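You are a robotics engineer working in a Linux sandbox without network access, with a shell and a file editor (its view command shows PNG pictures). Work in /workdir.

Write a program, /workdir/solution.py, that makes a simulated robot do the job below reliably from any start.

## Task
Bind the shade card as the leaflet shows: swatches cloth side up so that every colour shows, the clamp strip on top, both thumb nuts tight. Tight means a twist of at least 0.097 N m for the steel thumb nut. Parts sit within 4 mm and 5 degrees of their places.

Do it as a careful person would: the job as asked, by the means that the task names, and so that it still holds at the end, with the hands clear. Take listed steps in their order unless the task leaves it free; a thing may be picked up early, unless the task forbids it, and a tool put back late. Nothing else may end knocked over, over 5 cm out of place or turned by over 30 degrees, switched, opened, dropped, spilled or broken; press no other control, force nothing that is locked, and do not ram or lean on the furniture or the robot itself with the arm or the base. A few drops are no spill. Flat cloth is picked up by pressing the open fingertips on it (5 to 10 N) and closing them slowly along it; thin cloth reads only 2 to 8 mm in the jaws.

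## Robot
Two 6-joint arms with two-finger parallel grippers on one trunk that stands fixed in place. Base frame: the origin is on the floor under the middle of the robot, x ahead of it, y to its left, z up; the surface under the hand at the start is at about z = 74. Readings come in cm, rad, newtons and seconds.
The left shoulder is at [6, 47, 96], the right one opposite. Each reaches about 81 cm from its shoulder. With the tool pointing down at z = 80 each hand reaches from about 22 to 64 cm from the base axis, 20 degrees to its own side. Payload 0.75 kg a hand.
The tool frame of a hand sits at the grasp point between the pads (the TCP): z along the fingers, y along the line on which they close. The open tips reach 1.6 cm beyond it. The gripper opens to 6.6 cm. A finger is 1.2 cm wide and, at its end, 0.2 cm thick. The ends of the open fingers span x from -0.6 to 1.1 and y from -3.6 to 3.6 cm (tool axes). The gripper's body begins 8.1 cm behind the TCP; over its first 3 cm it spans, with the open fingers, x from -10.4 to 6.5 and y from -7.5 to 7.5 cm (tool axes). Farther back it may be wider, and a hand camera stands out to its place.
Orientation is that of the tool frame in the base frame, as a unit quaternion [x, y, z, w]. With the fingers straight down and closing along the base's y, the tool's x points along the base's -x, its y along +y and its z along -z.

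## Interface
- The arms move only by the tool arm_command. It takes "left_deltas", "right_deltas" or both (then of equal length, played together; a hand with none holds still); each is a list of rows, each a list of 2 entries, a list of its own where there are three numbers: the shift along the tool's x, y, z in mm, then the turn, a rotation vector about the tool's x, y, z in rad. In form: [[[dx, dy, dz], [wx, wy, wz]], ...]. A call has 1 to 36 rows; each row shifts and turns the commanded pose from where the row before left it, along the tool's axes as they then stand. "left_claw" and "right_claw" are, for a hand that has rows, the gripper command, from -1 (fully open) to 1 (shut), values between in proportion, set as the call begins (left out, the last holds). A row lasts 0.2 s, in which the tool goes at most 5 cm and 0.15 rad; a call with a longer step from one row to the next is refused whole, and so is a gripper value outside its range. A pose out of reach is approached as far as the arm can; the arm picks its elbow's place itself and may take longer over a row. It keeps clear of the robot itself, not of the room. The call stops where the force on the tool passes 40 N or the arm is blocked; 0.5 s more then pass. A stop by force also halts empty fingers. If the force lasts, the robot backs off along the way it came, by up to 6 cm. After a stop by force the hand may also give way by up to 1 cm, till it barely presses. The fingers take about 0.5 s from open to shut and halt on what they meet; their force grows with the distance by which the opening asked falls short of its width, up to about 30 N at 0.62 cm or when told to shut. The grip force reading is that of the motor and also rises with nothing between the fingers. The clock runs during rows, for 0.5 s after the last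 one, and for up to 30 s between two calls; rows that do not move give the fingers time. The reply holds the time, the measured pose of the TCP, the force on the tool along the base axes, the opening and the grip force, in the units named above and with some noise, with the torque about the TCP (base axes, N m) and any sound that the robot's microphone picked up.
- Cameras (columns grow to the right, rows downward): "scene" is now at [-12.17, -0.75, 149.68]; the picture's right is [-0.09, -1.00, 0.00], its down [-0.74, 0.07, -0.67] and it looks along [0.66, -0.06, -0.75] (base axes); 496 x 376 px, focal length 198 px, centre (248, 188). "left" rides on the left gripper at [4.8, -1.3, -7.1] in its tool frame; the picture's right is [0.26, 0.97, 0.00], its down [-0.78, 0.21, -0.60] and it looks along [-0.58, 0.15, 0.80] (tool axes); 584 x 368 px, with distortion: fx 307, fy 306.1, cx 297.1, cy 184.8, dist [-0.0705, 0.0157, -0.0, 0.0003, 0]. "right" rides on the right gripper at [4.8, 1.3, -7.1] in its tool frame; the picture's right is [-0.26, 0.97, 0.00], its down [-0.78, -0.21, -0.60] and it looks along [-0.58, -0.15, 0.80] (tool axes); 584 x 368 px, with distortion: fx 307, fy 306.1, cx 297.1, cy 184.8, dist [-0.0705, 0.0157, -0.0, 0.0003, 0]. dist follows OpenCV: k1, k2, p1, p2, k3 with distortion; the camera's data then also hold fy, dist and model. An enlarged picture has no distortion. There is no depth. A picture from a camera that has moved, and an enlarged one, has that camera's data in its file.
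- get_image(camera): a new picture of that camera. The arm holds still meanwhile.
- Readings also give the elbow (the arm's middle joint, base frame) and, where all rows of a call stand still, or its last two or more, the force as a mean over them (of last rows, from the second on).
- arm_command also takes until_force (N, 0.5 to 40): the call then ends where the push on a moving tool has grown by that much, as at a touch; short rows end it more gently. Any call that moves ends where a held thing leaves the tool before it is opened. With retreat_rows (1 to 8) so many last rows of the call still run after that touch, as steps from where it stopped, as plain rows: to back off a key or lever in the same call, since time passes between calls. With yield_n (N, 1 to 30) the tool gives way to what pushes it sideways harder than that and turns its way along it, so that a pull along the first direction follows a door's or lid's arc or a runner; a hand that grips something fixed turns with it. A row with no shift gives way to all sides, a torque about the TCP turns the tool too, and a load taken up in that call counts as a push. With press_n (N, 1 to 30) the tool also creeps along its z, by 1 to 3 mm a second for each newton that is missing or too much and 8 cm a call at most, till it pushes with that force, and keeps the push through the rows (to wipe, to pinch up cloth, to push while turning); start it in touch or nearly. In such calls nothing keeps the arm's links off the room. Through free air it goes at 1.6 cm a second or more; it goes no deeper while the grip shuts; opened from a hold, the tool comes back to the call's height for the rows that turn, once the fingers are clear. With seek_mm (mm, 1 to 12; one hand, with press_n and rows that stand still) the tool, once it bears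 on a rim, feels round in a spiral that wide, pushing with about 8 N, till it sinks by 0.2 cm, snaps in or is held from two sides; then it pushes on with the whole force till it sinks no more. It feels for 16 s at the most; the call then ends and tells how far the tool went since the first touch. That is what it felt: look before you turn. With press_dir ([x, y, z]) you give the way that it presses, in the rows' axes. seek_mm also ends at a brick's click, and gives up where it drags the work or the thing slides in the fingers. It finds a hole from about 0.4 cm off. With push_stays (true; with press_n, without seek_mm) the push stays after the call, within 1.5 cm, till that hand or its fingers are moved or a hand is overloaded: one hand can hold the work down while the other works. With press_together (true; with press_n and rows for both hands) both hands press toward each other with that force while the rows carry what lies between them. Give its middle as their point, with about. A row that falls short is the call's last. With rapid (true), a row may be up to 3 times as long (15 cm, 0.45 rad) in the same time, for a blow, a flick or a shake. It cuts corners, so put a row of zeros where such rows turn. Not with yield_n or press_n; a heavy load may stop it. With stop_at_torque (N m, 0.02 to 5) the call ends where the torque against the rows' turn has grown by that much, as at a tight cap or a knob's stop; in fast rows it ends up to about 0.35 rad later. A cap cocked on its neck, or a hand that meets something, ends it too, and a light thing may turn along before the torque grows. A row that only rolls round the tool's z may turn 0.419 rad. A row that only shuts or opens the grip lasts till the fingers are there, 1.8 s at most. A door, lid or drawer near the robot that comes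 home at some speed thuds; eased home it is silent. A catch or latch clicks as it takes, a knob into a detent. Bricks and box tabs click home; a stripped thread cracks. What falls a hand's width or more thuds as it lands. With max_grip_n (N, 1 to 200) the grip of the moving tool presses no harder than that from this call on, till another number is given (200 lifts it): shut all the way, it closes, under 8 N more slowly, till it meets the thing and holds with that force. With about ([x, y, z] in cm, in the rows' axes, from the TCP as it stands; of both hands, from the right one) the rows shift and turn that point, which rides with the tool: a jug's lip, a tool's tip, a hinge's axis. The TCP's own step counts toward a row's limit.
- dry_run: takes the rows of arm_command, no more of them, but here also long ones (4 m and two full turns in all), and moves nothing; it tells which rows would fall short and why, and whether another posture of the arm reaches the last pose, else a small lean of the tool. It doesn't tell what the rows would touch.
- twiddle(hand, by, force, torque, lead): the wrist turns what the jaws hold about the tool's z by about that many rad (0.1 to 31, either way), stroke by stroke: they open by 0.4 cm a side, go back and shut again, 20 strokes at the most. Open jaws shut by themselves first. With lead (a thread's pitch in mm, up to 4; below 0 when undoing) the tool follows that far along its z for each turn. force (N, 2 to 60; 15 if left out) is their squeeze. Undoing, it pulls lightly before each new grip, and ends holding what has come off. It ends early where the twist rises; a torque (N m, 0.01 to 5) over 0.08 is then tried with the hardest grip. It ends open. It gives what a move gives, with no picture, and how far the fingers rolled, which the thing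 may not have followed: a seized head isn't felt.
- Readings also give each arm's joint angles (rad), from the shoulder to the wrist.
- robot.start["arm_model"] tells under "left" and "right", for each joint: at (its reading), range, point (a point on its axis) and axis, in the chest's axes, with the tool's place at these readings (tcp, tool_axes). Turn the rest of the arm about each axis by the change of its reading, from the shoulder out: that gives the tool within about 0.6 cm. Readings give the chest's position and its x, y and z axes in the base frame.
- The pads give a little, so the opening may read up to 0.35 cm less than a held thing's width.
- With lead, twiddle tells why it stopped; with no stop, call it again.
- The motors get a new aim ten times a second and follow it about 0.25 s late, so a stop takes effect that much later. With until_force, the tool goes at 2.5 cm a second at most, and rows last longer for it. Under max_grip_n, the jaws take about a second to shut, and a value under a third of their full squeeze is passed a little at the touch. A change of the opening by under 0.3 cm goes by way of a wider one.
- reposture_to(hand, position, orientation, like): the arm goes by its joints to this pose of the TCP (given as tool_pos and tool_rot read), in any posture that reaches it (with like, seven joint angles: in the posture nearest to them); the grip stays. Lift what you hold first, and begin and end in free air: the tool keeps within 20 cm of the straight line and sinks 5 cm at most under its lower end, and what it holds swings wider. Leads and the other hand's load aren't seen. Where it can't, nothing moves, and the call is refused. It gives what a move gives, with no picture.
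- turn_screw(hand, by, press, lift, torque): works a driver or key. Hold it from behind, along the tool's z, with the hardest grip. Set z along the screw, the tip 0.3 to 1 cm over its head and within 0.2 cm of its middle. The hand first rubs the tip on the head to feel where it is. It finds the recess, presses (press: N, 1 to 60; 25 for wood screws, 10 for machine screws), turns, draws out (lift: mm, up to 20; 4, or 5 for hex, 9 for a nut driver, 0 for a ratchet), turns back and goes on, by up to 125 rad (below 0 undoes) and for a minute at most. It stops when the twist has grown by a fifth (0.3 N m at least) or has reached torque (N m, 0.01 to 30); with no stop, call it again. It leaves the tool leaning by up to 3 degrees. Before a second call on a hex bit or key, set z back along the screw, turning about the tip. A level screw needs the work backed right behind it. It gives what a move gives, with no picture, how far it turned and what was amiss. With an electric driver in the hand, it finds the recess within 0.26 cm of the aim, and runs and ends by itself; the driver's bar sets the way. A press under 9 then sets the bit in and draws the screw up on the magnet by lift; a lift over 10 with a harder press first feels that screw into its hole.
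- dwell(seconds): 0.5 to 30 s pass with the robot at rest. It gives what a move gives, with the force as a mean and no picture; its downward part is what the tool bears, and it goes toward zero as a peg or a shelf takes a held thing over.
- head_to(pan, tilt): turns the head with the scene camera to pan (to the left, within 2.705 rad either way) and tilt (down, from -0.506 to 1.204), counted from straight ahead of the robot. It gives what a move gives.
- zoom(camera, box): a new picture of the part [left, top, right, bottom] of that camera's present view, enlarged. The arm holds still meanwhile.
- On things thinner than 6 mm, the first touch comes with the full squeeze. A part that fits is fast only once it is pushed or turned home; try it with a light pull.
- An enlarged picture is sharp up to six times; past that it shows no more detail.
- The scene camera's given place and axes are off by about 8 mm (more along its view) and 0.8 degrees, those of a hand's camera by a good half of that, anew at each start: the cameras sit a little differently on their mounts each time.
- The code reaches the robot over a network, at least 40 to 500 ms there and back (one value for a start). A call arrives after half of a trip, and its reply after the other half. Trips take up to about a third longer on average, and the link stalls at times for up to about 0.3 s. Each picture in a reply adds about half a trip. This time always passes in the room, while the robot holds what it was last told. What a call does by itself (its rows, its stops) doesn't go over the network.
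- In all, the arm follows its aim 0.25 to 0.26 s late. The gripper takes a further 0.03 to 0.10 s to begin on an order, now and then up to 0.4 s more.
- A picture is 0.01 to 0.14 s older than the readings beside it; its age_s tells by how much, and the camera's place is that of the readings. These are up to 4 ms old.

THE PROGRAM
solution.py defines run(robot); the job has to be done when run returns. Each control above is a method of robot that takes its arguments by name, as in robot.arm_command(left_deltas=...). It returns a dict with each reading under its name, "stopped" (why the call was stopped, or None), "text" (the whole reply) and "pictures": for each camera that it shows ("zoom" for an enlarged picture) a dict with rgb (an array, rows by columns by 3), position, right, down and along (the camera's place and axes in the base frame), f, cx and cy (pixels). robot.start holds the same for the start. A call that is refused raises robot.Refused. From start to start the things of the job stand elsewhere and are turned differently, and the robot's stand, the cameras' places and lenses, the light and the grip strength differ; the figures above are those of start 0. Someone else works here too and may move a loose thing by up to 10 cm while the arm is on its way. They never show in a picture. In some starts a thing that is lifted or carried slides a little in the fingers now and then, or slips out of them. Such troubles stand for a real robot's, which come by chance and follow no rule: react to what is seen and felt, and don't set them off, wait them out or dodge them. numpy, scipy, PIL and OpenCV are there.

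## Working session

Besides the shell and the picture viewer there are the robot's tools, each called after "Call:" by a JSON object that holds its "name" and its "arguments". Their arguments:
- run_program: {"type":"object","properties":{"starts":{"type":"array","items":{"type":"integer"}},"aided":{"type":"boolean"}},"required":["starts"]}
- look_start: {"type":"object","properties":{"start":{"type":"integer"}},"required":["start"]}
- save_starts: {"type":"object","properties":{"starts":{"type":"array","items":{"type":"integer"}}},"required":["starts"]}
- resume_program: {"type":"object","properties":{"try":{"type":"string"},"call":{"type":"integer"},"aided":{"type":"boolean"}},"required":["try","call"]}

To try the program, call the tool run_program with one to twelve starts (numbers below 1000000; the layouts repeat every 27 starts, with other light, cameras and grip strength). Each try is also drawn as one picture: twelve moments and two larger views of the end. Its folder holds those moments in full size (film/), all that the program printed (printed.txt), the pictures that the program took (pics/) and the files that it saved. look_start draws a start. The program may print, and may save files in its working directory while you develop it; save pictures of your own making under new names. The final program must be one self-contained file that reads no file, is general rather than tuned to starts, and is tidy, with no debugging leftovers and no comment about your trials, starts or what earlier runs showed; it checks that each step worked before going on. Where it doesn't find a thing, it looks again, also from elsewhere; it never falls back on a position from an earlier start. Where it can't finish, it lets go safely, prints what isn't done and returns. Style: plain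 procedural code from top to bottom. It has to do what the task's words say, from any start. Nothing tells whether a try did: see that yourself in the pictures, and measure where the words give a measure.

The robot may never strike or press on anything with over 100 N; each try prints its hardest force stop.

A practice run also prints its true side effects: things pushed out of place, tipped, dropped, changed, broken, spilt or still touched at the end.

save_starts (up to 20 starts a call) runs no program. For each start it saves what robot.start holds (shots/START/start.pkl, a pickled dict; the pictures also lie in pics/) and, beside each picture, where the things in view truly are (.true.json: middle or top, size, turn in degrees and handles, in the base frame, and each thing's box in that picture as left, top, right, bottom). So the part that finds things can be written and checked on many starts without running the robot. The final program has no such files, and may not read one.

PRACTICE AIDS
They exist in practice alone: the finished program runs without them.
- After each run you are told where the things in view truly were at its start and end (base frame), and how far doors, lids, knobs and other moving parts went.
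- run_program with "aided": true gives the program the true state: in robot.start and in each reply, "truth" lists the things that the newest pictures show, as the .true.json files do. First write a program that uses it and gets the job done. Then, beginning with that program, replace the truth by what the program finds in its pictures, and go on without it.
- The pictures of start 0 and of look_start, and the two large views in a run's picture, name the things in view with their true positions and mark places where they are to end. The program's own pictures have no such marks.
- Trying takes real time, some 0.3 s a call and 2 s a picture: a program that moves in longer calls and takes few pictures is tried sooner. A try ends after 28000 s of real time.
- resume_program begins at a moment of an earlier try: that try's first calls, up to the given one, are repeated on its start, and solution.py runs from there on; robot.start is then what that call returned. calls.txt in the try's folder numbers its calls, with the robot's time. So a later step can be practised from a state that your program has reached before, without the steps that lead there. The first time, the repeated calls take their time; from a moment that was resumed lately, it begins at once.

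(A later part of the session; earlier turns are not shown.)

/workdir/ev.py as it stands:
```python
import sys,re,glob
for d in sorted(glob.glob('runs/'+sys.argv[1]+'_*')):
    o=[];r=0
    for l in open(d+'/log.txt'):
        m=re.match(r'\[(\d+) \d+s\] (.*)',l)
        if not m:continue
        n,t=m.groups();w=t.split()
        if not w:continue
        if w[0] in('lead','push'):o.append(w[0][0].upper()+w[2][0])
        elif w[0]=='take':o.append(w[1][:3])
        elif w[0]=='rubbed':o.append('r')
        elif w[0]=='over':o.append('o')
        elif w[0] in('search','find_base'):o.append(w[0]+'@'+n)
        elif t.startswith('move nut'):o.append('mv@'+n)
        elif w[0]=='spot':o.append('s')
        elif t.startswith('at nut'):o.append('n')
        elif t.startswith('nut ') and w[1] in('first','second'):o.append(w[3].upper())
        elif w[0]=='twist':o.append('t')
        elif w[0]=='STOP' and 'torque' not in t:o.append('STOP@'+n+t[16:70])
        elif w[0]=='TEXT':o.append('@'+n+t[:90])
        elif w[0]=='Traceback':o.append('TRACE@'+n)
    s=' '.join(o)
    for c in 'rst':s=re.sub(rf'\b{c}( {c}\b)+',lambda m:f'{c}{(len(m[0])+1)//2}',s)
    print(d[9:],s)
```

```bash
cd /workdir && python ev.py 035 2>&1 | tail -30; grep -h -A3 play runs/035_*/log.txt | cut -c1-200 | head -40; diff -r src src_032 | head -120
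```

```text
start137 find_base@33 Ll Ll Ll blu o r2 red o r gre o r yel o gre o str o mv@227 n mv@240 n n o SEATED t3 mv@341 n n o SEATED t2 SEATED t6
start219 find_base@33 Ll Ll Ll blu o r2 red o gre o r3 yel o gre o r4 o r str o mv@266 n n o SEATED t5 mv@373 n n o SEATED t5 SEATED t6
start231 find_base@33 mv@40 n Ll Ll Ll blu o r red o r gre o r yel o gre o r str o n o SEATED t5 n o SEATED t8 SEATED t7
start234 find_base@33 Lr Pr blu o r red o r2 gre o r2 yel o gre o r2 gre o r2 str o n o SEATED t7 n o r n o SEATED t5 SEATED t13
[140 382s] play [-0.14  0.12] [0.04 0.02] [-0.13 -0.01] [0.1  0.19]
[143 387s] down 0 [ 0.08 -0.04  0.16 -0.1  -0.15 -0.24] 0.58
[147 392s] tips [0.78 0.73] [ 0.13 -0.01  0.15  0.    0.    0.14]
[148 392s] see_card green 1.00 1 [ 0.08 -0.08  0.17 -0.5   0.24 -0.03]
--
[143 386s] play [-0.09  0.22] [ 0.06 -0.07] [-0.11 -0.08] [ 0.09 -0.03]
[146 392s] down 0 [-0.11 -0.09  0.73 -0.16  0.1   0.06] 0.58
[147 400s] rubbed 0 [-0.18 -0.13  0.73 -0.17  0.78 -0.14] 0.58
[150 405s] down 1 [ 0.01  0.03  0.25 -0.23  0.19  0.05] 0.58
--
[209 536s] play [-0.09  0.18] [0.06 0.02] [-0.11  0.03] [0.17 0.11]
[212 542s] down 0 [ 0.01 -0.01  0.7   0.02 -0.08  0.02] 0.58
[213 550s] rubbed 0 [-0.02 -0.01  0.7   0.26  0.4   0.05] 0.58
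[216 555s] down 1 [-0.04 -0.02  0.71  0.07  0.09 -0.06] 0.58
diff -r src/p7_cards.py src_032/p7_cards.py
147,158d146
< def middle_of_play(hand, T):
<     """The level shift from T to the middle of the play that the posts leave the held card, felt to four sides."""
<     ends = []
<     for aside in corners(square(0.25))[[0, 2, 1, 3]]:
<         glide(hand, shift(*aside) @ T, step=0.15)
<         ends.append((tool(hand) - T)[:2, 3])
<     log("play", *(np.array(ends) @ S["things"]["base"][:2, :2]))  #D
<     middle = shift(*np.mean(ends, axis=0))
<     settle(hand, middle @ T, within=0.06, tries=2)
<     return middle
< 
< 
181,184c169,170
<             on_threads, on_shanks = holding_at(0, POST_HEIGHT - 0.7), holding_at(0, SHANK - 0.8)
<             if work_down(hand, on_threads, 0.35, 2):
<                 if (work_down(hand, on_shanks, slack, 1)
<                         or work_down(hand, middle_of_play(hand, on_threads) @ on_shanks, slack, 2)):
---
>             if work_down(hand, holding_at(0, POST_HEIGHT - 0.7), 0.35, 2):
>                 if work_down(hand, holding_at(0, SHANK - 0.8), slack, 3):
187c173
<                 slack += 0.12  # a card that rubbing gets no lower may be down already, or drop when it is let go
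---
>                 slack += 0.06  # where rubbing gets the card no lower, the fingertips may be on the stack already
```

```bash
cd /workdir && sed -n 120,215p src/p7_cards.py; python build.py final; python names.py; wc solution.py; md5sum solution.py
```

```text
    """Rub the tool to and fro across T, each time another way, so that what it presses on a rim slides into place."""
    path = []
    for phase in np.linspace(0, 8 * np.pi, 33)[1:]:
        aside = 0.3 * np.sin(phase) * rot_z(phase / 8)[0]
        path.append(pose(rot_z(DEG * np.sin(0.625 * phase)) @ T[:3, :3], T[:3, 3] + aside))
    follow(hand, path)


def work_down(hand, T, slack, tries):
    """Lower the tool lightly to within slack of T. Where it sticks, it is rubbed, then lifted and aimed afresh."""
    aim = np.zeros(3)
    for _ in range(tries):
        glide(hand, shift(*aim) @ T, step=0.15)
        log("down", _, to_vector(inv(S["things"]["base"]) @ tool(hand) @ inv(T) @ S["things"]["base"]), slack)  #D
        miss = (tool(hand) - T)[:3, 3]
        aim = (0.7 * aim - 0.6 * miss * (1, 1, 0)).clip(-0.3, 0.3)
        if miss[2] > slack:
            rub(hand, shift(*aim) @ T)
            log("rubbed", _, to_vector(inv(S["things"]["base"]) @ tool(hand) @ inv(T) @ S["things"]["base"]), slack)  #D
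            miss = (tool(hand) - T)[:3, 3]
        if miss[2] <= slack:
            return True
        aim -= 0.4 * miss * (1, 1, 0)
        settle(hand, shift(*aim / 2) @ shift(z=miss[2] + 0.2) @ T, within=0.06, tries=2)
    return False


def middle_of_play(hand, T):
    """The level shift from T to the middle of the play that the posts leave the held card, felt to four sides."""
    ends = []
    for aside in corners(square(0.25))[[0, 2, 1, 3]]:
        glide(hand, shift(*aside) @ T, step=0.15)
        ends.append((tool(hand) - T)[:2, 3])
    log("play", *(np.array(ends) @ S["things"]["base"][:2, :2]))  #D
    middle = shift(*np.mean(ends, axis=0))
    settle(hand, middle @ T, within=0.06, tries=2)
    return middle


def thread_card(hand, name, held):
    """Take the held card down the posts. Returns whether it got there, and its pose in the hand."""
    def holding_at(x, z):
        return S["things"]["base"] @ shift(x, 0, z + THICK[name]) @ inv(held)

    viewpoint = -2.6, POST_HEIGHT + 0.8  # from here the posts show beyond the card's head
    slack = 0.58
    travel(hand, holding_at(*viewpoint), load=card_points(name, held))
    for _ in range(5):
        if not holds_card(opening(hand)):
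            break
        seen, base = sight_posts(hand, name, held)
        if seen is None or base is None:
            S["base seen by"] = None
            break
        held, S["things"]["base"], S["base seen by"] = seen, base, hand
        if joint_room(hand, [holding_at(0, z) for z in (POST_HEIGHT + 1, 1)])[-1] < 0:
            break
        if norm(to_vector(inv(tool(hand)) @ holding_at(*viewpoint)) * (1, 1, 1, 10, 10, 10)) < 1.2:
            glide(hand, holding_at(0, POST_HEIGHT + 0.8), holding_at(0, POST_HEIGHT + 0.3), step=0.6)
            settle(hand, holding_at(0, POST_HEIGHT + 0.25), within=0.06)
            log("over", to_vector(inv(base) @ tool(hand) @ held))  #D
            on_threads, on_shanks = holding_at(0, POST_HEIGHT - 0.7), holding_at(0, SHANK - 0.8)
            if work_down(hand, on_threads, 0.35, 2):
                if (work_down(hand, on_shanks, slack, 1)
                        or work_down(hand, middle_of_play(hand, on_threads) @ on_shanks, slack, 2)):
                    glide(hand, holding_at(0, stack_height() + tip_depth()), step=0.2)
                    return True, held
                slack += 0.12  # a card that rubbing gets no lower may be down already, or drop when it is let go
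            glide(hand, holding_at(0, POST_HEIGHT + 0.8), step=0.4)
        glide(hand, holding_at(*viewpoint), step=0.6)
    return False, held


def card_places(name):
    """Poses in which a card can be put down: on its rest, or on a bare level place."""
    places = [landmark(name)] if name in S["landmarks"] else []
    for x, y, heading in np.mgrid[28:53:4, -32:33:4, 0:360:30].reshape(3, -1).T:
        height = ground(np.array([x, y, 0])) + THICK[name]
        T = level(x, y, height, heading * DEG) @ shift(LENGTH[name] / 2 - CARD_HEAD)
        outline = apply(T, edges_of(name)[::2, :3])
        bare = all(abs(skyline(outline, margin) + THICK[name] - height).max() < 0.1 for margin in (2, -1))
        places += [T] * bool(bare and outline[:, 0].min() > PLATFORM_X + 6)
    return places


def put_card_down(hand, name, held):
    """Put the held card down where it can be taken well."""
    def onward(T):
        option = choose_card_grasp(name, T @ held)
        return max(option[0] - 1.7, 0) if option else 5

    option = choose([(0.02 * norm((T - tool(hand))[:3, 3]) + (T[2, 3] < REST_Z), hand, shift(z=0.3) @ T @ inv(held), T)
                     for T in card_places(name)], OPEN, [name], onward)
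    if option is None:
        give_up(f"there is no place to put the {name} card down")
    log("put down", name, *option)  #D
unused {'run'}
long []
 1984 12337 93000 solution.py
dc24b62c3ffc238c3c90649e2e45b6e4  solution.py
```

```bash
cd /workdir && ls runs | grep 035; grep -n -E "gre|play|down|rubbed|lie|out" runs/035_start234/log.txt | cut -c1-160 | head -90
```

```text
035_start137
035_start219
035_start231
035_start234
4:[18 48s] cal left grey 1.00 [-0.93  0.92 -0.18  1.47 -1.08 -1.2 ]
5:[18 48s] cal left green 1.00 [-0.73  0.69  0.09  1.02  0.21 -1.45]
7:[18 48s] cal left grey 1.00 [ 0.02  0.09 -0.08 -1.98 -0.17  0.08]
9:[18 48s] cal left grey 1.00 [ 0.03  0.05  0.16  0.83 -0.09 -0.07]
10:[18 48s] cal left green 1.00 [ 0.03  0.02  0.3   0.6  -0.19  0.09]
11:[18 48s] cal left grey 0.97 [-0.36  0.11  0.28 -0.01 -0.56 -0.05]
12:[18 48s] cal left green 0.98 [-0.12 -0.02  0.1   0.22 -0.94  0.01]
14:[18 48s] cal left grey 0.99 [ 0.03 -0.12 -0.04  0.8   0.6   0.43]
15:[18 48s] cal left green 0.96 [ 0.07  0.02 -0.02  0.18  0.05 -0.03]
38:[30 86s] green [57.26 32.17 76.7 ] h-0.2 t0.0 err [ 0.06 -0.53  0.    0.    0.   -0.23]
40:[30 86s] grey [52.44 22.22 76.7 ] h-0.2 t0.0 err [ 0.04 -0.48  0.    0.    0.   -0.17]
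69:[70 196s] down 0 [ 0.05 -0.08  0.12 -0.12 -0.27  0.11] 0.35
70:[71 199s] down 0 [ 0.01 -0.11  0.7  -0.24 -0.36  0.39] 0.58
71:[72 207s] rubbed 0 [ 0.05 -0.08 -0.11 -0.09 -0.28  0.05] 0.58
82:[96 267s] down 0 [ 0.21  0.12  0.69  0.3  -0.36 -0.14] 0.35
83:[97 275s] rubbed 0 [-0.21 -0.03 -0.13 -0.06 -0.06 -0.03] 0.35
84:[98 278s] down 0 [-0.05  0.1   0.8   0.05 -0.28  0.02] 0.58
85:[99 286s] rubbed 0 [-0.06 -0.07 -0.16 -0.42  0.25  0.  ] 0.58
89:[104 292s] take green 0.00 left [56.24 32.17 77.41] h-0.2 t152.0
90:[107 304s] see_card green 1.00 1 [ 0.06  0.05  0.   -0.31  0.13  0.14]
91:[109 307s] see_card green 1.00 1 [-0.    0.02 -0.05 -0.55  0.07  0.01]
96:[119 336s] down 0 [ 0.23  0.1   0.76  0.21 -0.82 -0.24] 0.35
97:[120 344s] rubbed 0 [-0.04  0.19  0.63  0.36 -0.54  0.07] 0.35
98:[123 351s] down 1 [-0.11 -0.01  0.3   0.05 -0.29  0.19] 0.35
99:[124 354s] down 0 [ 0.01  0.2   0.84  0.31 -0.6   0.1 ] 0.58
100:[125 362s] rubbed 0 [-0.04 -0.01  0.03 -0.06 -0.21  0.45] 0.58
102:[130 368s] see_card green 1.00 1 [ 0.07 -0.13  0.03 -0.38  0.32  0.04]
111:[148 415s] down 0 [ 0.05 -0.01 -0.02 -0.02 -0.02 -0.02] 0.35
112:[149 418s] down 0 [-0.11  0.04  0.29 -0.    0.39  0.19] 0.58
116:[154 424s] take grey 0.00 left [51.42 22.22 77.71] h-0.2 t152.0
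117:[157 437s] see_card grey 1.00 1 [ 0.02  0.01 -0.04 -0.12  0.55  0.02]
118:[159 440s] see_card grey 1.00 1 [-0.01  0.03 -0.04 -0.26  0.12  0.01]
131:[185 491s] down 0 [-0.02  0.13  0.68  0.19 -0.06  0.03] 0.35
132:[186 499s] rubbed 0 [ 0.06  0.29  0.68  0.66 -0.58  0.17] 0.35
133:[189 505s] down 1 [ 0.18 -0.    0.67  0.29 -0.45  0.29] 0.35
134:[190 513s] rubbed 1 [ 0.07  0.1   0.66  0.59 -0.51 -0.08] 0.35
135:[194 520s] put down grey 0.71 left [51.96 22.17 78.36] h-0.7 t168.5 [52.44 22.22 76.7 ] h-0.2 t0.0
136:[198 540s] take grey 0.00 left [51.42 22.22 77.71] h-0.2 t152.0
137:[200 543s] see_card grey 1.00 1 [ 0.26 -0.26 -0.   -0.04  0.14  0.13]
138:[202 546s] see_card grey 1.00 1 [ 0.02  0.01 -0.06 -0.18  0.43 -0.04]
143:[217 584s] down 0 [ 0.17  0.16  0.75  0.26 -0.51  0.05] 0.35
144:[218 592s] rubbed 0 [-0.22 -0.06 -0.2  -0.09  0.22  0.19] 0.35
145:[219 595s] down 0 [ 0.01  0.18  0.69  0.2  -0.34 -0.24] 0.58
146:[220 603s] rubbed 0 [-0.03  0.09  0.32  0.28 -0.3   0.14] 0.58
148:[225 609s] see_card grey 1.00 1 [ 0.16 -0.    0.13 -1.56  0.08 -0.01]
157:[245 661s] down 0 [ 0.04 -0.1  -0.03 -0.28  0.06  0.04] 0.35
158:[246 664s] down 0 [-0.09 -0.08  0.3  -0.08  0.06 -0.12] 0.58
169:[266 712s] down 0 [-0.08  0.03  0.12 -0.06  0.11  0.12] 0.50
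178:[320 896s] STOP arm_command stopped in row 36 (right hand): the torque grew by the amount asked; the commanded pose is now the measured one
194:[354 962s] down 0 [-0.33  0.09  0.69  0.25  0.65  0.16] 0.50
195:[355 969s] rubbed 0 [-0.06 -0.09  0.18  0.03  0.55  0.06] 0.50
205:[380 1030s] down 0 [ 0.07 -0.06  0.27  0.07  0.05 -0.03] 0.50
214:[433 1202s] STOP arm_command stopped in row 33 (right hand): the torque grew by the amount asked; the commanded pose is now the measured one
```

```bash
cd /workdir && cp -r src src_036 && cp solution.py final_036.py
```

```text
(no output)
```

Call:
{"name": "run_program", "arguments": {"starts": [235,236,237,238,239,240,241,242,243,244,245,247]}}

```text
start 235: the program ran to its end; ended at 1270 s after 490 calls; force stops 0; side effects: none; picture: runs/036_start235/film.png
truly, at the start (base frame, cm): shade card base middle [37.2, 13.3, 77.1], turned 170.0 degrees; blue swatch middle [54.2, -19.3, 76.6], turned -90.0 degrees; red swatch middle [54.4, 20.2, 76.6], turned -90.0 degrees; green swatch middle [52.4, 40.2, 76.6], turned -90.0 degrees; yellow swatch middle [51.3, -8.8, 76.6], turned -90.0 degrees; grey swatch middle [50.4, 30.2, 76.6], turned -90.0 degrees; clamp strip middle [58.2, -30.3, 76.6], turned -90.0 degrees; steel thumb nut middle [65.7, -35.9, 75.9], turned -178.0 degrees; steel thumb nut middle [47.0, -26.2, 75.9], turned 178.0 degrees; swatch board middle [54.3, 5.7, 75.2], turned -90.0 degrees
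truly, at the end (base frame, cm): shade card base middle [28.4, -3.2, 76.1], turned 168.0 degrees; blue swatch middle [28.4, -3.5, 75.4], turned 168.0 degrees; red swatch middle [28.1, -4.9, 75.7], turned 168.0 degrees; green swatch middle [27.8, -6.2, 76.0], turned 168.0 degrees; yellow swatch middle [27.5, -7.6, 76.3], turned 168.0 degrees; grey swatch middle [27.3, -8.9, 76.6], turned 168.0 degrees; clamp strip middle [26.8, -11.4, 77.0], turned -12.0 degrees; steel thumb nut middle [24.7, -11.0, 78.0], turned -121.0 degrees; steel thumb nut middle [28.7, -11.8, 78.0], turned -137.0 degrees; pink face towel middle [44.4, -52.6, 76.3], its own corners [[52.6, -52.9, 75.7], [50.3, -60.5, 74.7], [46.9, -62.7, 75.8], [36.8, -45.1, 81.9]], 38% lying open; towel basket middle [54.5, -53.6, 77.0], turned -90.0 degrees; green face towel middle [63.2, -53.9, 76.9], its own corners [[57.7, -46.1, 75.7], [62.2, -53.4, 74.7], [71.9, -62.7, 79.5], [63.5, -44.5, 76.9]], 29% lying open
The shade card is bound and both nuts are tight.

start 236: the program ran to its end; ended at 1232 s after 442 calls; force stops 0; side effects: none; picture: runs/036_start236/film.png
truly, at the start (base frame, cm): shade card base middle [45.2, -3.4, 77.3], turned -90.0 degrees; blue swatch middle [50.8, -24.0, 76.6], turned -92.0 degrees; red swatch middle [52.1, 15.4, 76.6], turned -92.0 degrees; green swatch middle [50.8, 35.5, 76.6], turned -92.0 degrees; yellow swatch middle [48.1, -13.4, 76.6], turned -92.0 degrees; grey swatch middle [48.5, 25.6, 76.6], turned -92.0 degrees; clamp strip middle [54.4, -35.2, 76.6], turned -92.0 degrees; steel thumb nut middle [60.9, -35.8, 75.9], turned -76.0 degrees; steel thumb nut middle [60.6, -17.9, 75.9], turned -115.0 degrees; swatch board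 middle [51.6, 1.0, 75.2], turned -92.0 degrees; pink face towel middle [44.4, -57.6, 76.3], its own corners [[52.6, -57.9, 75.7], [50.3, -65.5, 74.7], [46.8, -67.8, 75.8], [36.8, -50.2, 81.9]], 38% lying open; towel basket middle [54.5, -58.6, 77.0], turned -90.0 degrees; shade card leaflet middle [81.8, 3.4, 87.3], turned -88.0 degrees
truly, at the end (base frame, cm): shade card base middle [30.1, 3.2, 76.1], turned -8.0 degrees; blue swatch middle [30.0, 3.5, 75.4], turned -8.0 degrees; red swatch middle [30.2, 4.8, 75.7], turned -8.0 degrees; green swatch middle [30.5, 6.2, 76.0], turned -8.0 degrees; yellow swatch middle [30.6, 7.6, 76.3], turned -8.0 degrees; grey swatch middle [30.8, 9.0, 76.6], turned -9.0 degrees; clamp strip middle [31.2, 11.5, 77.0], turned -9.0 degrees; steel thumb nut middle [29.2, 11.8, 78.0], turned -97.0 degrees; steel thumb nut middle [33.2, 11.2, 78.0], turned -65.0 degrees; pink face towel middle [44.4, -57.6, 76.3], its own corners [[52.6, -57.9, 75.7], [50.3, -65.5, 74.7], [46.8, -67.8, 75.8], [36.8, -50.2, 81.9]], 38% lying open; towel basket middle [54.5, -58.6, 77.0], turned -90.0 degrees; green face towel middle [63.2, -58.9, 76.9], its own corners [[57.7, -51.2, 75.7], [62.2, -58.4, 74.7], [71.9, -67.7, 79.5], [63.5, -49.5, 76.9]], 29% lying open
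The shade card is bound and both nuts are tight.

start 237: the program ran to its end; ended at 1027 s after 394 calls; force stops 0; side effects: none; picture: runs/036_start237/film.png
truly, at the start (base frame, cm): shade card base middle [55.0, 3.0, 77.3], turned -90.0 degrees; blue swatch middle [55.0, -22.0, 76.6], turned -90.0 degrees; red swatch middle [55.0, 17.5, 76.6], turned -90.0 degrees; green swatch middle [53.0, 37.5, 76.6], turned -90.0 degrees; yellow swatch middle [52.0, -11.5, 76.6], turned -90.0 degrees; grey swatch middle [51.0, 27.5, 76.6], turned -90.0 degrees; clamp strip middle [59.0, -33.0, 76.6], turned -90.0 degrees; steel thumb nut middle [50.2, -34.0, 75.9], turned -101.0 degrees; steel thumb nut middle [36.7, -32.1, 74.7], turned -66.0 degrees; pink face towel middle [44.4, -52.6, 76.3], its own corners [[52.6, -52.9, 75.7], [50.3, -60.6, 74.7], [46.8, -62.8, 75.8], [36.8, -45.2, 81.9]], 38% lying open; swatch board middle [55.0, 3.0, 75.2], turned -90.0 degrees; towel basket middle [54.5, -53.6, 77.0], turned -90.0 degrees; green face towel middle [63.2, -54.0, 76.9], its own corners [[57.7, -46.2, 75.7], [62.2, -53.4, 74.7], [71.9, -62.7, 79.5], [63.5, -44.5, 76.9]], 29% lying open
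truly, at the end (base frame, cm): shade card base middle [29.1, -2.2, 76.1], turned 176.0 degrees; blue swatch middle [29.0, -2.5, 75.4], turned 176.0 degrees; red swatch middle [29.0, -3.9, 75.7], turned 176.0 degrees; green swatch middle [28.9, -5.3, 76.0], turned 176.0 degrees; yellow swatch middle [28.8, -6.7, 76.3], turned 176.0 degrees; grey swatch middle [28.7, -8.0, 76.6], turned 176.0 degrees; clamp strip middle [28.5, -10.5, 77.0], turned 176.0 degrees; steel thumb nut middle [30.5, -10.7, 78.0], turned -121.0 degrees; steel thumb nut middle [26.5, -10.4, 78.0], turned -18.0 degrees; pink face towel middle [44.4, -52.6, 76.3], its own corners [[52.6, -52.9, 75.7], [50.3, -60.6, 74.7], [46.8, -62.8, 75.8], [36.8, -45.2, 81.9]], 38% lying open; towel basket middle [54.5, -53.6, 77.0], turned -90.0 degrees; green face towel middle [63.2, -54.0, 76.9], its own corners [[57.7, -46.2, 75.7], [62.2, -53.4, 74.7], [71.9, -62.7, 79.5], [63.5, -44.5, 76.9]], 29% lying open
The shade card is bound and both nuts are tight.

start 238: the program ran to its end; ended at 1057 s after 401 calls; force stops 0; side effects: none; picture: runs/036_start238/film.png
truly, at the start (base frame, cm): shade card base middle [55.0, 3.0, 77.3], turned -90.0 degrees; blue swatch middle [55.0, -22.0, 76.6], turned -90.0 degrees; red swatch middle [55.0, 17.5, 76.6], turned -90.0 degrees; green swatch middle [53.0, 37.5, 76.6], turned -90.0 degrees; yellow swatch middle [52.0, -11.5, 76.6], turned -90.0 degrees; grey swatch middle [51.0, 27.5, 76.6], turned -90.0 degrees; clamp strip middle [59.0, -33.0, 76.6], turned -90.0 degrees; steel thumb nut middle [53.4, -29.2, 75.9], turned -175.0 degrees; steel thumb nut middle [40.4, -36.6, 75.9], turned 146.0 degrees; pink face towel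 middle [44.4, -52.6, 76.3], its own corners [[52.6, -52.9, 75.7], [50.3, -60.6, 74.7], [46.8, -62.8, 75.8], [36.8, -45.2, 81.9]], 38% lying open; swatch board middle [55.0, 3.0, 75.2], turned -90.0 degrees
truly, at the end (base frame, cm): shade card base middle [30.3, -2.3, 76.1], turned 178.0 degrees; blue swatch middle [30.2, -2.6, 75.4], turned 179.0 degrees; red swatch middle [30.2, -4.0, 75.7], turned 179.0 degrees; green swatch middle [30.3, -5.4, 76.0], turned 179.0 degrees; yellow swatch middle [30.1, -6.8, 76.3], turned 179.0 degrees; grey swatch middle [30.1, -8.2, 76.6], turned 179.0 degrees; clamp strip middle [30.1, -10.7, 77.0], turned 178.0 degrees; steel thumb nut middle [32.1, -10.7, 78.0], turned -125.0 degrees; steel thumb nut middle [28.1, -10.6, 78.0], turned -162.0 degrees; pink face towel middle [44.4, -52.6, 76.3], its own corners [[52.6, -52.9, 75.7], [50.3, -60.6, 74.7], [46.8, -62.8, 75.8], [36.8, -45.2, 81.9]], 38% lying open; towel basket middle [54.5, -53.6, 77.0], turned -90.0 degrees; green face towel middle [63.2, -54.0, 76.9], its own corners [[57.7, -46.2, 75.7], [62.2, -53.4, 74.7], [71.9, -62.7, 79.5], [63.5, -44.5, 76.9]], 29% lying open
The shade card is bound and both nuts are tight.

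start 239: the program ran to its end; ended at 1006 s after 402 calls; force stops 0; side effects: none; picture: runs/036_start239/film.png
truly, at the start (base frame, cm): shade card base middle [36.9, -1.6, 77.1], turned 19.0 degrees; blue swatch middle [55.0, -22.0, 76.6], turned -90.0 degrees; red swatch middle [55.0, 17.5, 76.6], turned -90.0 degrees; green swatch middle [53.0, 37.5, 76.6], turned -90.0 degrees; yellow swatch middle [52.0, -11.5, 76.6], turned -90.0 degrees; grey swatch middle [51.0, 27.5, 76.6], turned -90.0 degrees; clamp strip middle [59.0, -33.0, 76.6], turned -90.0 degrees; steel thumb nut middle [51.2, -29.3, 75.9], turned 91.0 degrees; pink face towel middle [44.4, -52.6, 76.3], its own corners [[52.6, -52.9, 75.7], [50.3, -60.5, 74.7], [46.9, -62.7, 75.8], [36.8, -45.1, 81.9]], 38% lying open; towel basket middle [54.5, -53.6, 77.0], turned -90.0 degrees; green face towel middle [63.2, -54.0, 76.9], its own corners [[57.7, -46.2, 75.7], [62.2, -53.4, 74.7], [71.9, -62.7, 79.5], [63.5, -44.5, 76.9]], 29% lying open; swatch board middle [55.0, 3.0, 75.2], turned -90.0 degrees
truly, at the end (base frame, cm): shade card base middle [31.9, 1.1, 76.1], turned 12.0 degrees; blue swatch middle [31.9, 1.5, 75.4], turned 12.0 degrees; red swatch middle [31.5, 2.8, 75.7], turned 12.0 degrees; green swatch middle [31.2, 4.2, 76.0], turned 12.0 degrees; yellow swatch middle [31.0, 5.5, 76.3], turned 12.0 degrees; grey swatch middle [30.7, 6.9, 76.6], turned 11.0 degrees; clamp strip middle [30.1, 9.4, 77.0], turned 12.0 degrees; steel thumb nut middle [28.2, 8.9, 78.0], turned 10.0 degrees; pink face towel middle [44.4, -52.6, 76.3], its own corners [[52.6, -52.9, 75.7], [50.3, -60.5, 74.7], [46.9, -62.7, 75.8], [36.8, -45.1, 81.9]], 38% lying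 open; towel basket middle [54.5, -53.6, 77.0], turned -90.0 degrees; green face towel middle [63.2, -54.0, 76.9], its own corners [[57.7, -46.2, 75.7], [62.2, -53.4, 74.7], [71.9, -62.7, 79.5], [63.5, -44.5, 76.9]], 29% lying open
The shade card is bound and both nuts are tight.

start 240: the program ran to its end; ended at 1057 s after 433 calls; force stops 0; side effects: none; picture: runs/036_start240/film.png
truly, at the start (base frame, cm): shade card base middle [55.8, 5.8, 77.3], turned 77.0 degrees; blue swatch middle [52.9, -19.2, 76.6], turned -87.0 degrees; red swatch middle [50.4, 20.2, 76.6], turned -87.0 degrees; green swatch middle [47.2, 40.1, 76.6], turned -87.0 degrees; yellow swatch middle [49.2, -8.9, 76.6], turned -87.0 degrees; grey swatch middle [45.8, 30.0, 76.6], turned -87.0 degrees; clamp strip middle [57.5, -29.9, 76.6], turned -87.0 degrees; steel thumb nut middle [40.8, 0.5, 75.9], turned -46.0 degrees; steel thumb nut middle [41.4, -13.3, 75.9], turned 98.0 degrees; swatch board middle [51.3, 5.7, 75.2], turned -87.0 degrees; pink face towel middle [44.4, -52.6, 76.3], its own corners [[52.6, -52.9, 75.7], [50.3, -60.5, 74.7], [46.8, -62.8, 75.8], [36.8, -45.2, 81.9]], 38% lying open
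truly, at the end (base frame, cm): shade card base middle [30.5, -1.3, 76.1], turned 180.0 degrees; blue swatch middle [30.5, -1.6, 75.4], turned -180.0 degrees; red swatch middle [30.5, -3.0, 75.7], turned -180.0 degrees; green swatch middle [30.5, -4.5, 76.0], turned -180.0 degrees; yellow swatch middle [30.5, -5.9, 76.3], turned 180.0 degrees; grey swatch middle [30.5, -7.3, 76.6], turned 180.0 degrees; clamp strip middle [30.4, -9.7, 77.0], turned 180.0 degrees; steel thumb nut middle [32.4, -9.7, 78.0], turned -73.0 degrees; steel thumb nut middle [28.4, -9.7, 78.0], turned 107.0 degrees; pink face towel middle [44.4, -52.6, 76.3], its own corners [[52.6, -52.9, 75.7], [50.3, -60.5, 74.7], [46.8, -62.8, 75.8], [36.8, -45.2, 81.9]], 38% lying open; towel basket middle [54.5, -53.6, 77.0], turned -90.0 degrees; green face towel middle [63.2, -53.9, 76.9], its own corners [[57.7, -46.2, 75.7], [62.2, -53.4, 74.7], [71.9, -62.7, 79.5], [63.5, -44.5, 76.9]], 29% lying open
The shade card is bound and both nuts are tight.

start 241: the program ran to its end; ended at 1048 s after 455 calls; force stops 1, the hardest at 40 N; side effects: none; picture: runs/036_start241/film.png
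truly, at the start (base frame, cm): shade card base middle [50.0, 4.3, 77.3], turned -105.0 degrees; blue swatch middle [54.4, -19.7, 76.6], turned -90.0 degrees; red swatch middle [54.5, 19.8, 76.6], turned -90.0 degrees; green swatch middle [52.6, 39.8, 76.6], turned -90.0 degrees; yellow swatch middle [51.4, -9.2, 76.6], turned -90.0 degrees; grey swatch middle [50.5, 29.8, 76.6], turned -90.0 degrees; clamp strip middle [58.4, -30.7, 76.6], turned -90.0 degrees; steel thumb nut middle [59.2, -25.4, 75.9], turned 168.0 degrees; steel thumb nut middle [53.2, -32.8, 75.9], turned -180.0 degrees; swatch board middle [54.5, 5.3, 75.2], turned -90.0 degrees; pink face towel middle [44.4, -52.6, 76.3], its own corners [[52.6, -52.9, 75.7], [50.3, -60.5, 74.7], [46.8, -62.8, 75.8], [36.8, -45.2, 81.9]], 38% lying open
truly, at the end (base frame, cm): shade card base middle [30.3, -5.4, 76.1], turned 166.0 degrees; blue swatch middle [30.2, -5.7, 75.4], turned 166.0 degrees; red swatch middle [29.8, -7.0, 75.7], turned 166.0 degrees; green swatch middle [29.6, -8.4, 76.0], turned 166.0 degrees; yellow swatch middle [29.3, -9.7, 76.3], turned 166.0 degrees; grey swatch middle [28.9, -11.1, 76.6], turned 166.0 degrees; clamp strip middle [28.3, -13.5, 77.0], turned 165.0 degrees; steel thumb nut middle [26.3, -13.0, 78.0], turned 17.0 degrees; steel thumb nut middle [30.2, -14.0, 78.0], turned -146.0 degrees; pink face towel middle [44.4, -52.6, 76.3], its own corners [[52.6, -52.9, 75.7], [50.3, -60.5, 74.7], [46.8, -62.8, 75.8], [36.8, -45.2, 81.9]], 38% lying open; towel basket middle [54.5, -53.6, 77.0], turned -90.0 degrees; green face towel middle [63.2, -53.9, 76.9], its own corners [[57.7, -46.2, 75.7], [62.2, -53.4, 74.7], [71.9, -62.7, 79.5], [63.5, -44.5, 76.9]],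 29% lying open
The shade card is bound and both nuts are tight.

start 242: the program ran to its end; ended at 891 s after 386 calls; force stops 0; side effects: none; picture: runs/036_start242/film.png
truly, at the start (base frame, cm): shade card base middle [46.1, 4.2, 77.3], turned -93.0 degrees; blue swatch middle [52.3, -18.7, 76.6], turned -92.0 degrees; red swatch middle [53.6, 20.8, 76.6], turned -92.0 degrees; green swatch middle [52.2, 40.8, 76.6], turned -92.0 degrees; yellow swatch middle [49.7, -8.1, 76.6], turned -92.0 degrees; grey swatch middle [49.9, 30.9, 76.6], turned -92.0 degrees; clamp strip middle [56.0, -29.8, 76.6], turned -92.0 degrees; steel thumb nut middle [49.3, -31.1, 75.9], turned 126.0 degrees; steel thumb nut middle [45.7, -37.1, 75.9], turned -144.0 degrees; swatch board middle [53.1, 6.3, 75.2], turned -92.0 degrees; pink face towel middle [44.4, -52.6, 76.3], its own corners [[52.6, -52.9, 75.7], [50.3, -60.5, 74.7], [46.8, -62.8, 75.8], [36.8, -45.2, 81.9]], 38% lying open
truly, at the end (base frame, cm): shade card base middle [28.8, -1.7, 76.1], turned 174.0 degrees; blue swatch middle [28.7, -2.1, 75.4], turned 174.0 degrees; red swatch middle [28.7, -3.4, 75.7], turned 174.0 degrees; green swatch middle [28.4, -4.8, 76.0], turned 174.0 degrees; yellow swatch middle [28.4, -6.2, 76.3], turned 174.0 degrees; grey swatch middle [28.1, -7.6, 76.6], turned 174.0 degrees; clamp strip middle [27.9, -10.1, 77.0], turned 174.0 degrees; steel thumb nut middle [25.9, -9.8, 78.0], turned 147.0 degrees; steel thumb nut middle [29.9, -10.3, 78.0], turned -82.0 degrees; pink face towel middle [44.4, -52.6, 76.3], its own corners [[52.6, -52.9, 75.7], [50.3, -60.5, 74.7], [46.8, -62.8, 75.8], [36.8, -45.2, 81.9]], 38% lying open; towel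 basket middle [54.5, -53.6, 77.0], turned -90.0 degrees; green face towel middle [63.2, -53.9, 76.9], its own corners [[57.7, -46.2, 75.7], [62.2, -53.4, 74.7], [71.9, -62.7, 79.5], [63.5, -44.5, 76.9]], 29% lying open
The shade card is bound and both nuts are tight.

start 243: the program ran to its end; ended at 1103 s after 461 calls; force stops 0; side effects: none; picture: runs/036_start243/film.png
truly, at the start (base frame, cm): shade card base middle [55.0, 3.0, 77.3], turned -90.0 degrees; blue swatch middle [55.0, -22.0, 76.6], turned -90.0 degrees; red swatch middle [55.0, 17.5, 76.6], turned -90.0 degrees; green swatch middle [53.0, 37.5, 76.6], turned -90.0 degrees; yellow swatch middle [52.0, -11.5, 76.6], turned -90.0 degrees; grey swatch middle [51.0, 27.5, 76.6], turned -90.0 degrees; clamp strip middle [59.0, -33.0, 76.6], turned -90.0 degrees; steel thumb nut middle [66.1, -35.1, 75.9], turned 132.0 degrees; steel thumb nut middle [42.5, -21.1, 75.9], turned -129.0 degrees; swatch board middle [55.0, 3.0, 75.2], turned -90.0 degrees; pink face towel middle [44.4, -52.6, 76.3], its own corners [[52.6, -52.9, 75.7], [50.3, -60.5, 74.7], [46.9, -62.7, 75.8], [36.8, -45.1, 81.9]], 38% lying open
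truly, at the end (base frame, cm): shade card base middle [30.8, -2.4, 76.1], turned 173.0 degrees; blue swatch middle [30.8, -2.7, 75.4], turned 173.0 degrees; red swatch middle [30.6, -4.1, 75.7], turned 173.0 degrees; green swatch middle [30.5, -5.5, 76.0], turned 173.0 degrees; yellow swatch middle [30.3, -6.9, 76.3], turned 173.0 degrees; grey swatch middle [30.2, -8.3, 76.6], turned 173.0 degrees; clamp strip middle [29.8, -10.7, 77.0], turned -8.0 degrees; steel thumb nut middle [27.8, -10.5, 78.0], turned -167.0 degrees; steel thumb nut middle [31.8, -10.9, 78.0], turned -81.0 degrees; pink face towel middle [44.4, -52.6, 76.3], its own corners [[52.6, -52.9, 75.7], [50.3, -60.5, 74.7], [46.9, -62.7, 75.8], [36.8, -45.1, 81.9]], 38% lying open; towel basket middle [54.5, -53.6, 77.0], turned -90.0 degrees; green face towel middle [63.2, -53.9, 76.9], its own corners [[57.7, -46.2, 75.7], [62.2, -53.4, 74.7], [71.9, -62.7, 79.5], [63.5, -44.5, 76.9]], 29% lying open
The shade card is bound and both nuts are tight.

start 244: the program ran to its end; ended at 1261 s after 519 calls; force stops 0; side effects: none; picture: runs/036_start244/film.png
truly, at the start (base frame, cm): shade card base middle [55.0, 3.0, 77.3], turned -90.0 degrees; blue swatch middle [55.0, -22.0, 76.6], turned -90.0 degrees; red swatch middle [55.0, 17.5, 76.6], turned -90.0 degrees; green swatch middle [53.0, 37.5, 76.6], turned -90.0 degrees; yellow swatch middle [52.0, -11.5, 76.6], turned -90.0 degrees; grey swatch middle [51.0, 27.5, 76.6], turned -90.0 degrees; clamp strip middle [59.0, -33.0, 76.6], turned -90.0 degrees; steel thumb nut middle [52.2, -5.9, 75.9], turned 19.0 degrees; steel thumb nut middle [47.2, -38.3, 75.9], turned 151.0 degrees; swatch board middle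 [55.0, 3.0, 75.2], turned -90.0 degrees; pink face towel middle [44.4, -52.6, 76.3], its own corners [[52.6, -52.9, 75.7], [50.3, -60.6, 74.7], [46.8, -62.8, 75.8], [36.8, -45.2, 81.9]], 38% lying open; towel basket middle [54.5, -53.6, 77.0], turned -90.0 degrees; green face towel middle [63.2, -54.0, 76.9], its own corners [[57.7, -46.2, 75.7], [62.2, -53.4, 74.7], [71.9, -62.7, 79.5], [63.5, -44.5, 76.9]], 29% lying open
truly, at the end (base frame, cm): shade card base middle [31.5, -3.7, 76.1], turned 168.0 degrees; blue swatch middle [31.5, -4.0, 75.4], turned 168.0 degrees; red swatch middle [31.2, -5.4, 75.7], turned 168.0 degrees; green swatch middle [30.8, -6.8, 76.0], turned 168.0 degrees; yellow swatch middle [30.7, -8.2, 76.3], turned 168.0 degrees; grey swatch middle [30.3, -9.5, 76.6], turned 168.0 degrees; clamp strip middle [29.8, -11.9, 77.0], turned 167.0 degrees; steel thumb nut middle [31.8, -12.4, 78.0], turned -1.0 degrees; steel thumb nut middle [27.8, -11.5, 78.0], turned -2.0 degrees; pink face towel middle [44.4, -52.6, 76.3], its own corners [[52.6, -52.9, 75.7], [50.3, -60.6, 74.7], [46.8, -62.8, 75.8], [36.8, -45.2, 81.9]], 38% lying open; towel basket middle [54.5, -53.6, 77.0], turned -90.0 degrees; green face towel middle [63.2, -54.0, 76.9], its own corners [[57.7, -46.2, 75.7], [62.2, -53.4, 74.7], [71.9, -62.7, 79.5], [63.5, -44.5, 76.9]], 29% lying open
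The shade card is bound and both nuts are tight.

start 245: the program ran to its end; ended at 1138 s after 465 calls; force stops 0; side effects: none; picture: runs/036_start245/film.png
truly, at the start (base frame, cm): shade card base middle [57.4, 0.8, 77.3], turned -83.0 degrees; blue swatch middle [55.0, -22.0, 76.6], turned -90.0 degrees; red swatch middle [55.0, 17.5, 76.6], turned -90.0 degrees; green swatch middle [53.0, 37.5, 76.6], turned -90.0 degrees; yellow swatch middle [52.0, -11.5, 76.6], turned -90.0 degrees; grey swatch middle [51.0, 27.5, 76.6], turned -90.0 degrees; clamp strip middle [59.0, -33.0, 76.6], turned -90.0 degrees; steel thumb nut middle [37.5, -35.7, 74.7], turned 88.0 degrees; steel thumb nut middle [67.8, -17.4, 75.9], turned -56.0 degrees; swatch board middle [55.0, 3.0, 75.2], turned -90.0 degrees
truly, at the end (base frame, cm): shade card base middle [32.2, 3.9, 76.1], turned 6.0 degrees; blue swatch middle [32.2, 4.2, 75.4], turned 6.0 degrees; red swatch middle [31.9, 5.6, 75.7], turned 6.0 degrees; green swatch middle [31.7, 6.9, 76.0], turned 5.0 degrees; yellow swatch middle [31.6, 8.3, 76.3], turned 5.0 degrees; grey swatch middle [31.6, 9.7, 76.6], turned 4.0 degrees; clamp strip middle [31.3, 12.2, 77.0], turned 5.0 degrees; steel thumb nut middle [29.4, 12.0, 78.0], turned -20.0 degrees; steel thumb nut middle [33.4, 12.4, 78.0], turned 28.0 degrees; pink face towel middle [44.4, -52.6, 76.3], its own corners [[52.6, -52.9, 75.7], [50.3, -60.6, 74.7], [46.8, -62.8, 75.8], [36.8, -45.2, 81.9]], 38% lying open; towel basket middle [54.5, -53.6, 77.0], turned -90.0 degrees; green face towel middle [63.2, -54.0, 76.9], its own corners [[57.7, -46.2, 75.7], [62.2, -53.4, 74.7], [71.9, -62.7, 79.5], [63.5, -44.5, 76.9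]], 29% lying open
The shade card is bound and both nuts are tight.

start 247: the program ran to its end; ended at 996 s after 395 calls; force stops 0; side effects: none; picture: runs/036_start247/film.png
truly, at the start (base frame, cm): shade card base middle [40.6, 3.5, 77.3], turned 78.0 degrees; blue swatch middle [51.0, -19.3, 76.6], turned -91.0 degrees; red swatch middle [51.9, 20.2, 76.6], turned -91.0 degrees; green swatch middle [50.4, 40.2, 76.6], turned -91.0 degrees; yellow swatch middle [48.3, -8.7, 76.6], turned -91.0 degrees; grey swatch middle [48.2, 30.3, 76.6], turned -91.0 degrees; clamp strip middle [54.8, -30.4, 76.6], turned -91.0 degrees; steel thumb nut middle [57.5, -1.2, 75.9], turned -85.0 degrees; swatch board middle [51.6, 5.7, 75.2], turned -91.0 degrees
truly, at the end (base frame, cm): shade card base middle [30.1, -2.3, 76.1], turned 175.0 degrees; blue swatch middle [30.0, -2.6, 75.4], turned 175.0 degrees; red swatch middle [30.0, -4.0, 75.7], turned 175.0 degrees; green swatch middle [29.9, -5.4, 76.0], turned 174.0 degrees; yellow swatch middle [29.8, -6.8, 76.3], turned 174.0 degrees; grey swatch middle [29.6, -8.2, 76.6], turned 174.0 degrees; clamp strip middle [29.3, -10.7, 77.0], turned 174.0 degrees; steel thumb nut middle [27.3, -10.5, 78.0], turned 59.0 degrees; steel thumb nut middle [31.3, -10.8, 78.0], turned -75.0 degrees; pink face towel middle [44.4, -52.6, 76.3], its own corners [[52.6, -52.9, 75.7], [50.3, -60.5, 74.7], [46.8, -62.8, 75.8], [36.8, -45.2, 81.9]], 38% lying open; towel basket middle [54.5, -53.6, 77.0], turned -90.0 degrees; green face towel middle [63.2, -53.9, 76.9], its own corners [[57.7, -46.2, 75.7], [62.2, -53.4, 74.7], [71.9, -62.7, 79.5], [63.5, -44.5, 76.9]], 29% lying open
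The shade card is bound and both nuts are tight.
```

```bash
cd /workdir; ls runs/036_start239 | head; ls runs/036_start239/pics | grep png | tail -8; ls runs/036_start241; grep -n -i -E "stop|force" runs/036_start241/calls.txt | cut -c1-220 | head -20; head -3 runs/036_start241/calls.txt | cut -c1-250
```

```text
calls.txt
film
film.png
pics
printed.txt
solution.py
378_zoom.png
387_zoom.png
394_zoom.png
402_zoom.png
409_zoom.png
417_zoom.png
429_zoom.png
441_zoom.png
calls.txt
film
film.png
pics
printed.txt
solution.py
1 3.5 s reposture_to
2 6.7 s reposture_to
3 7.9 s head_to
```

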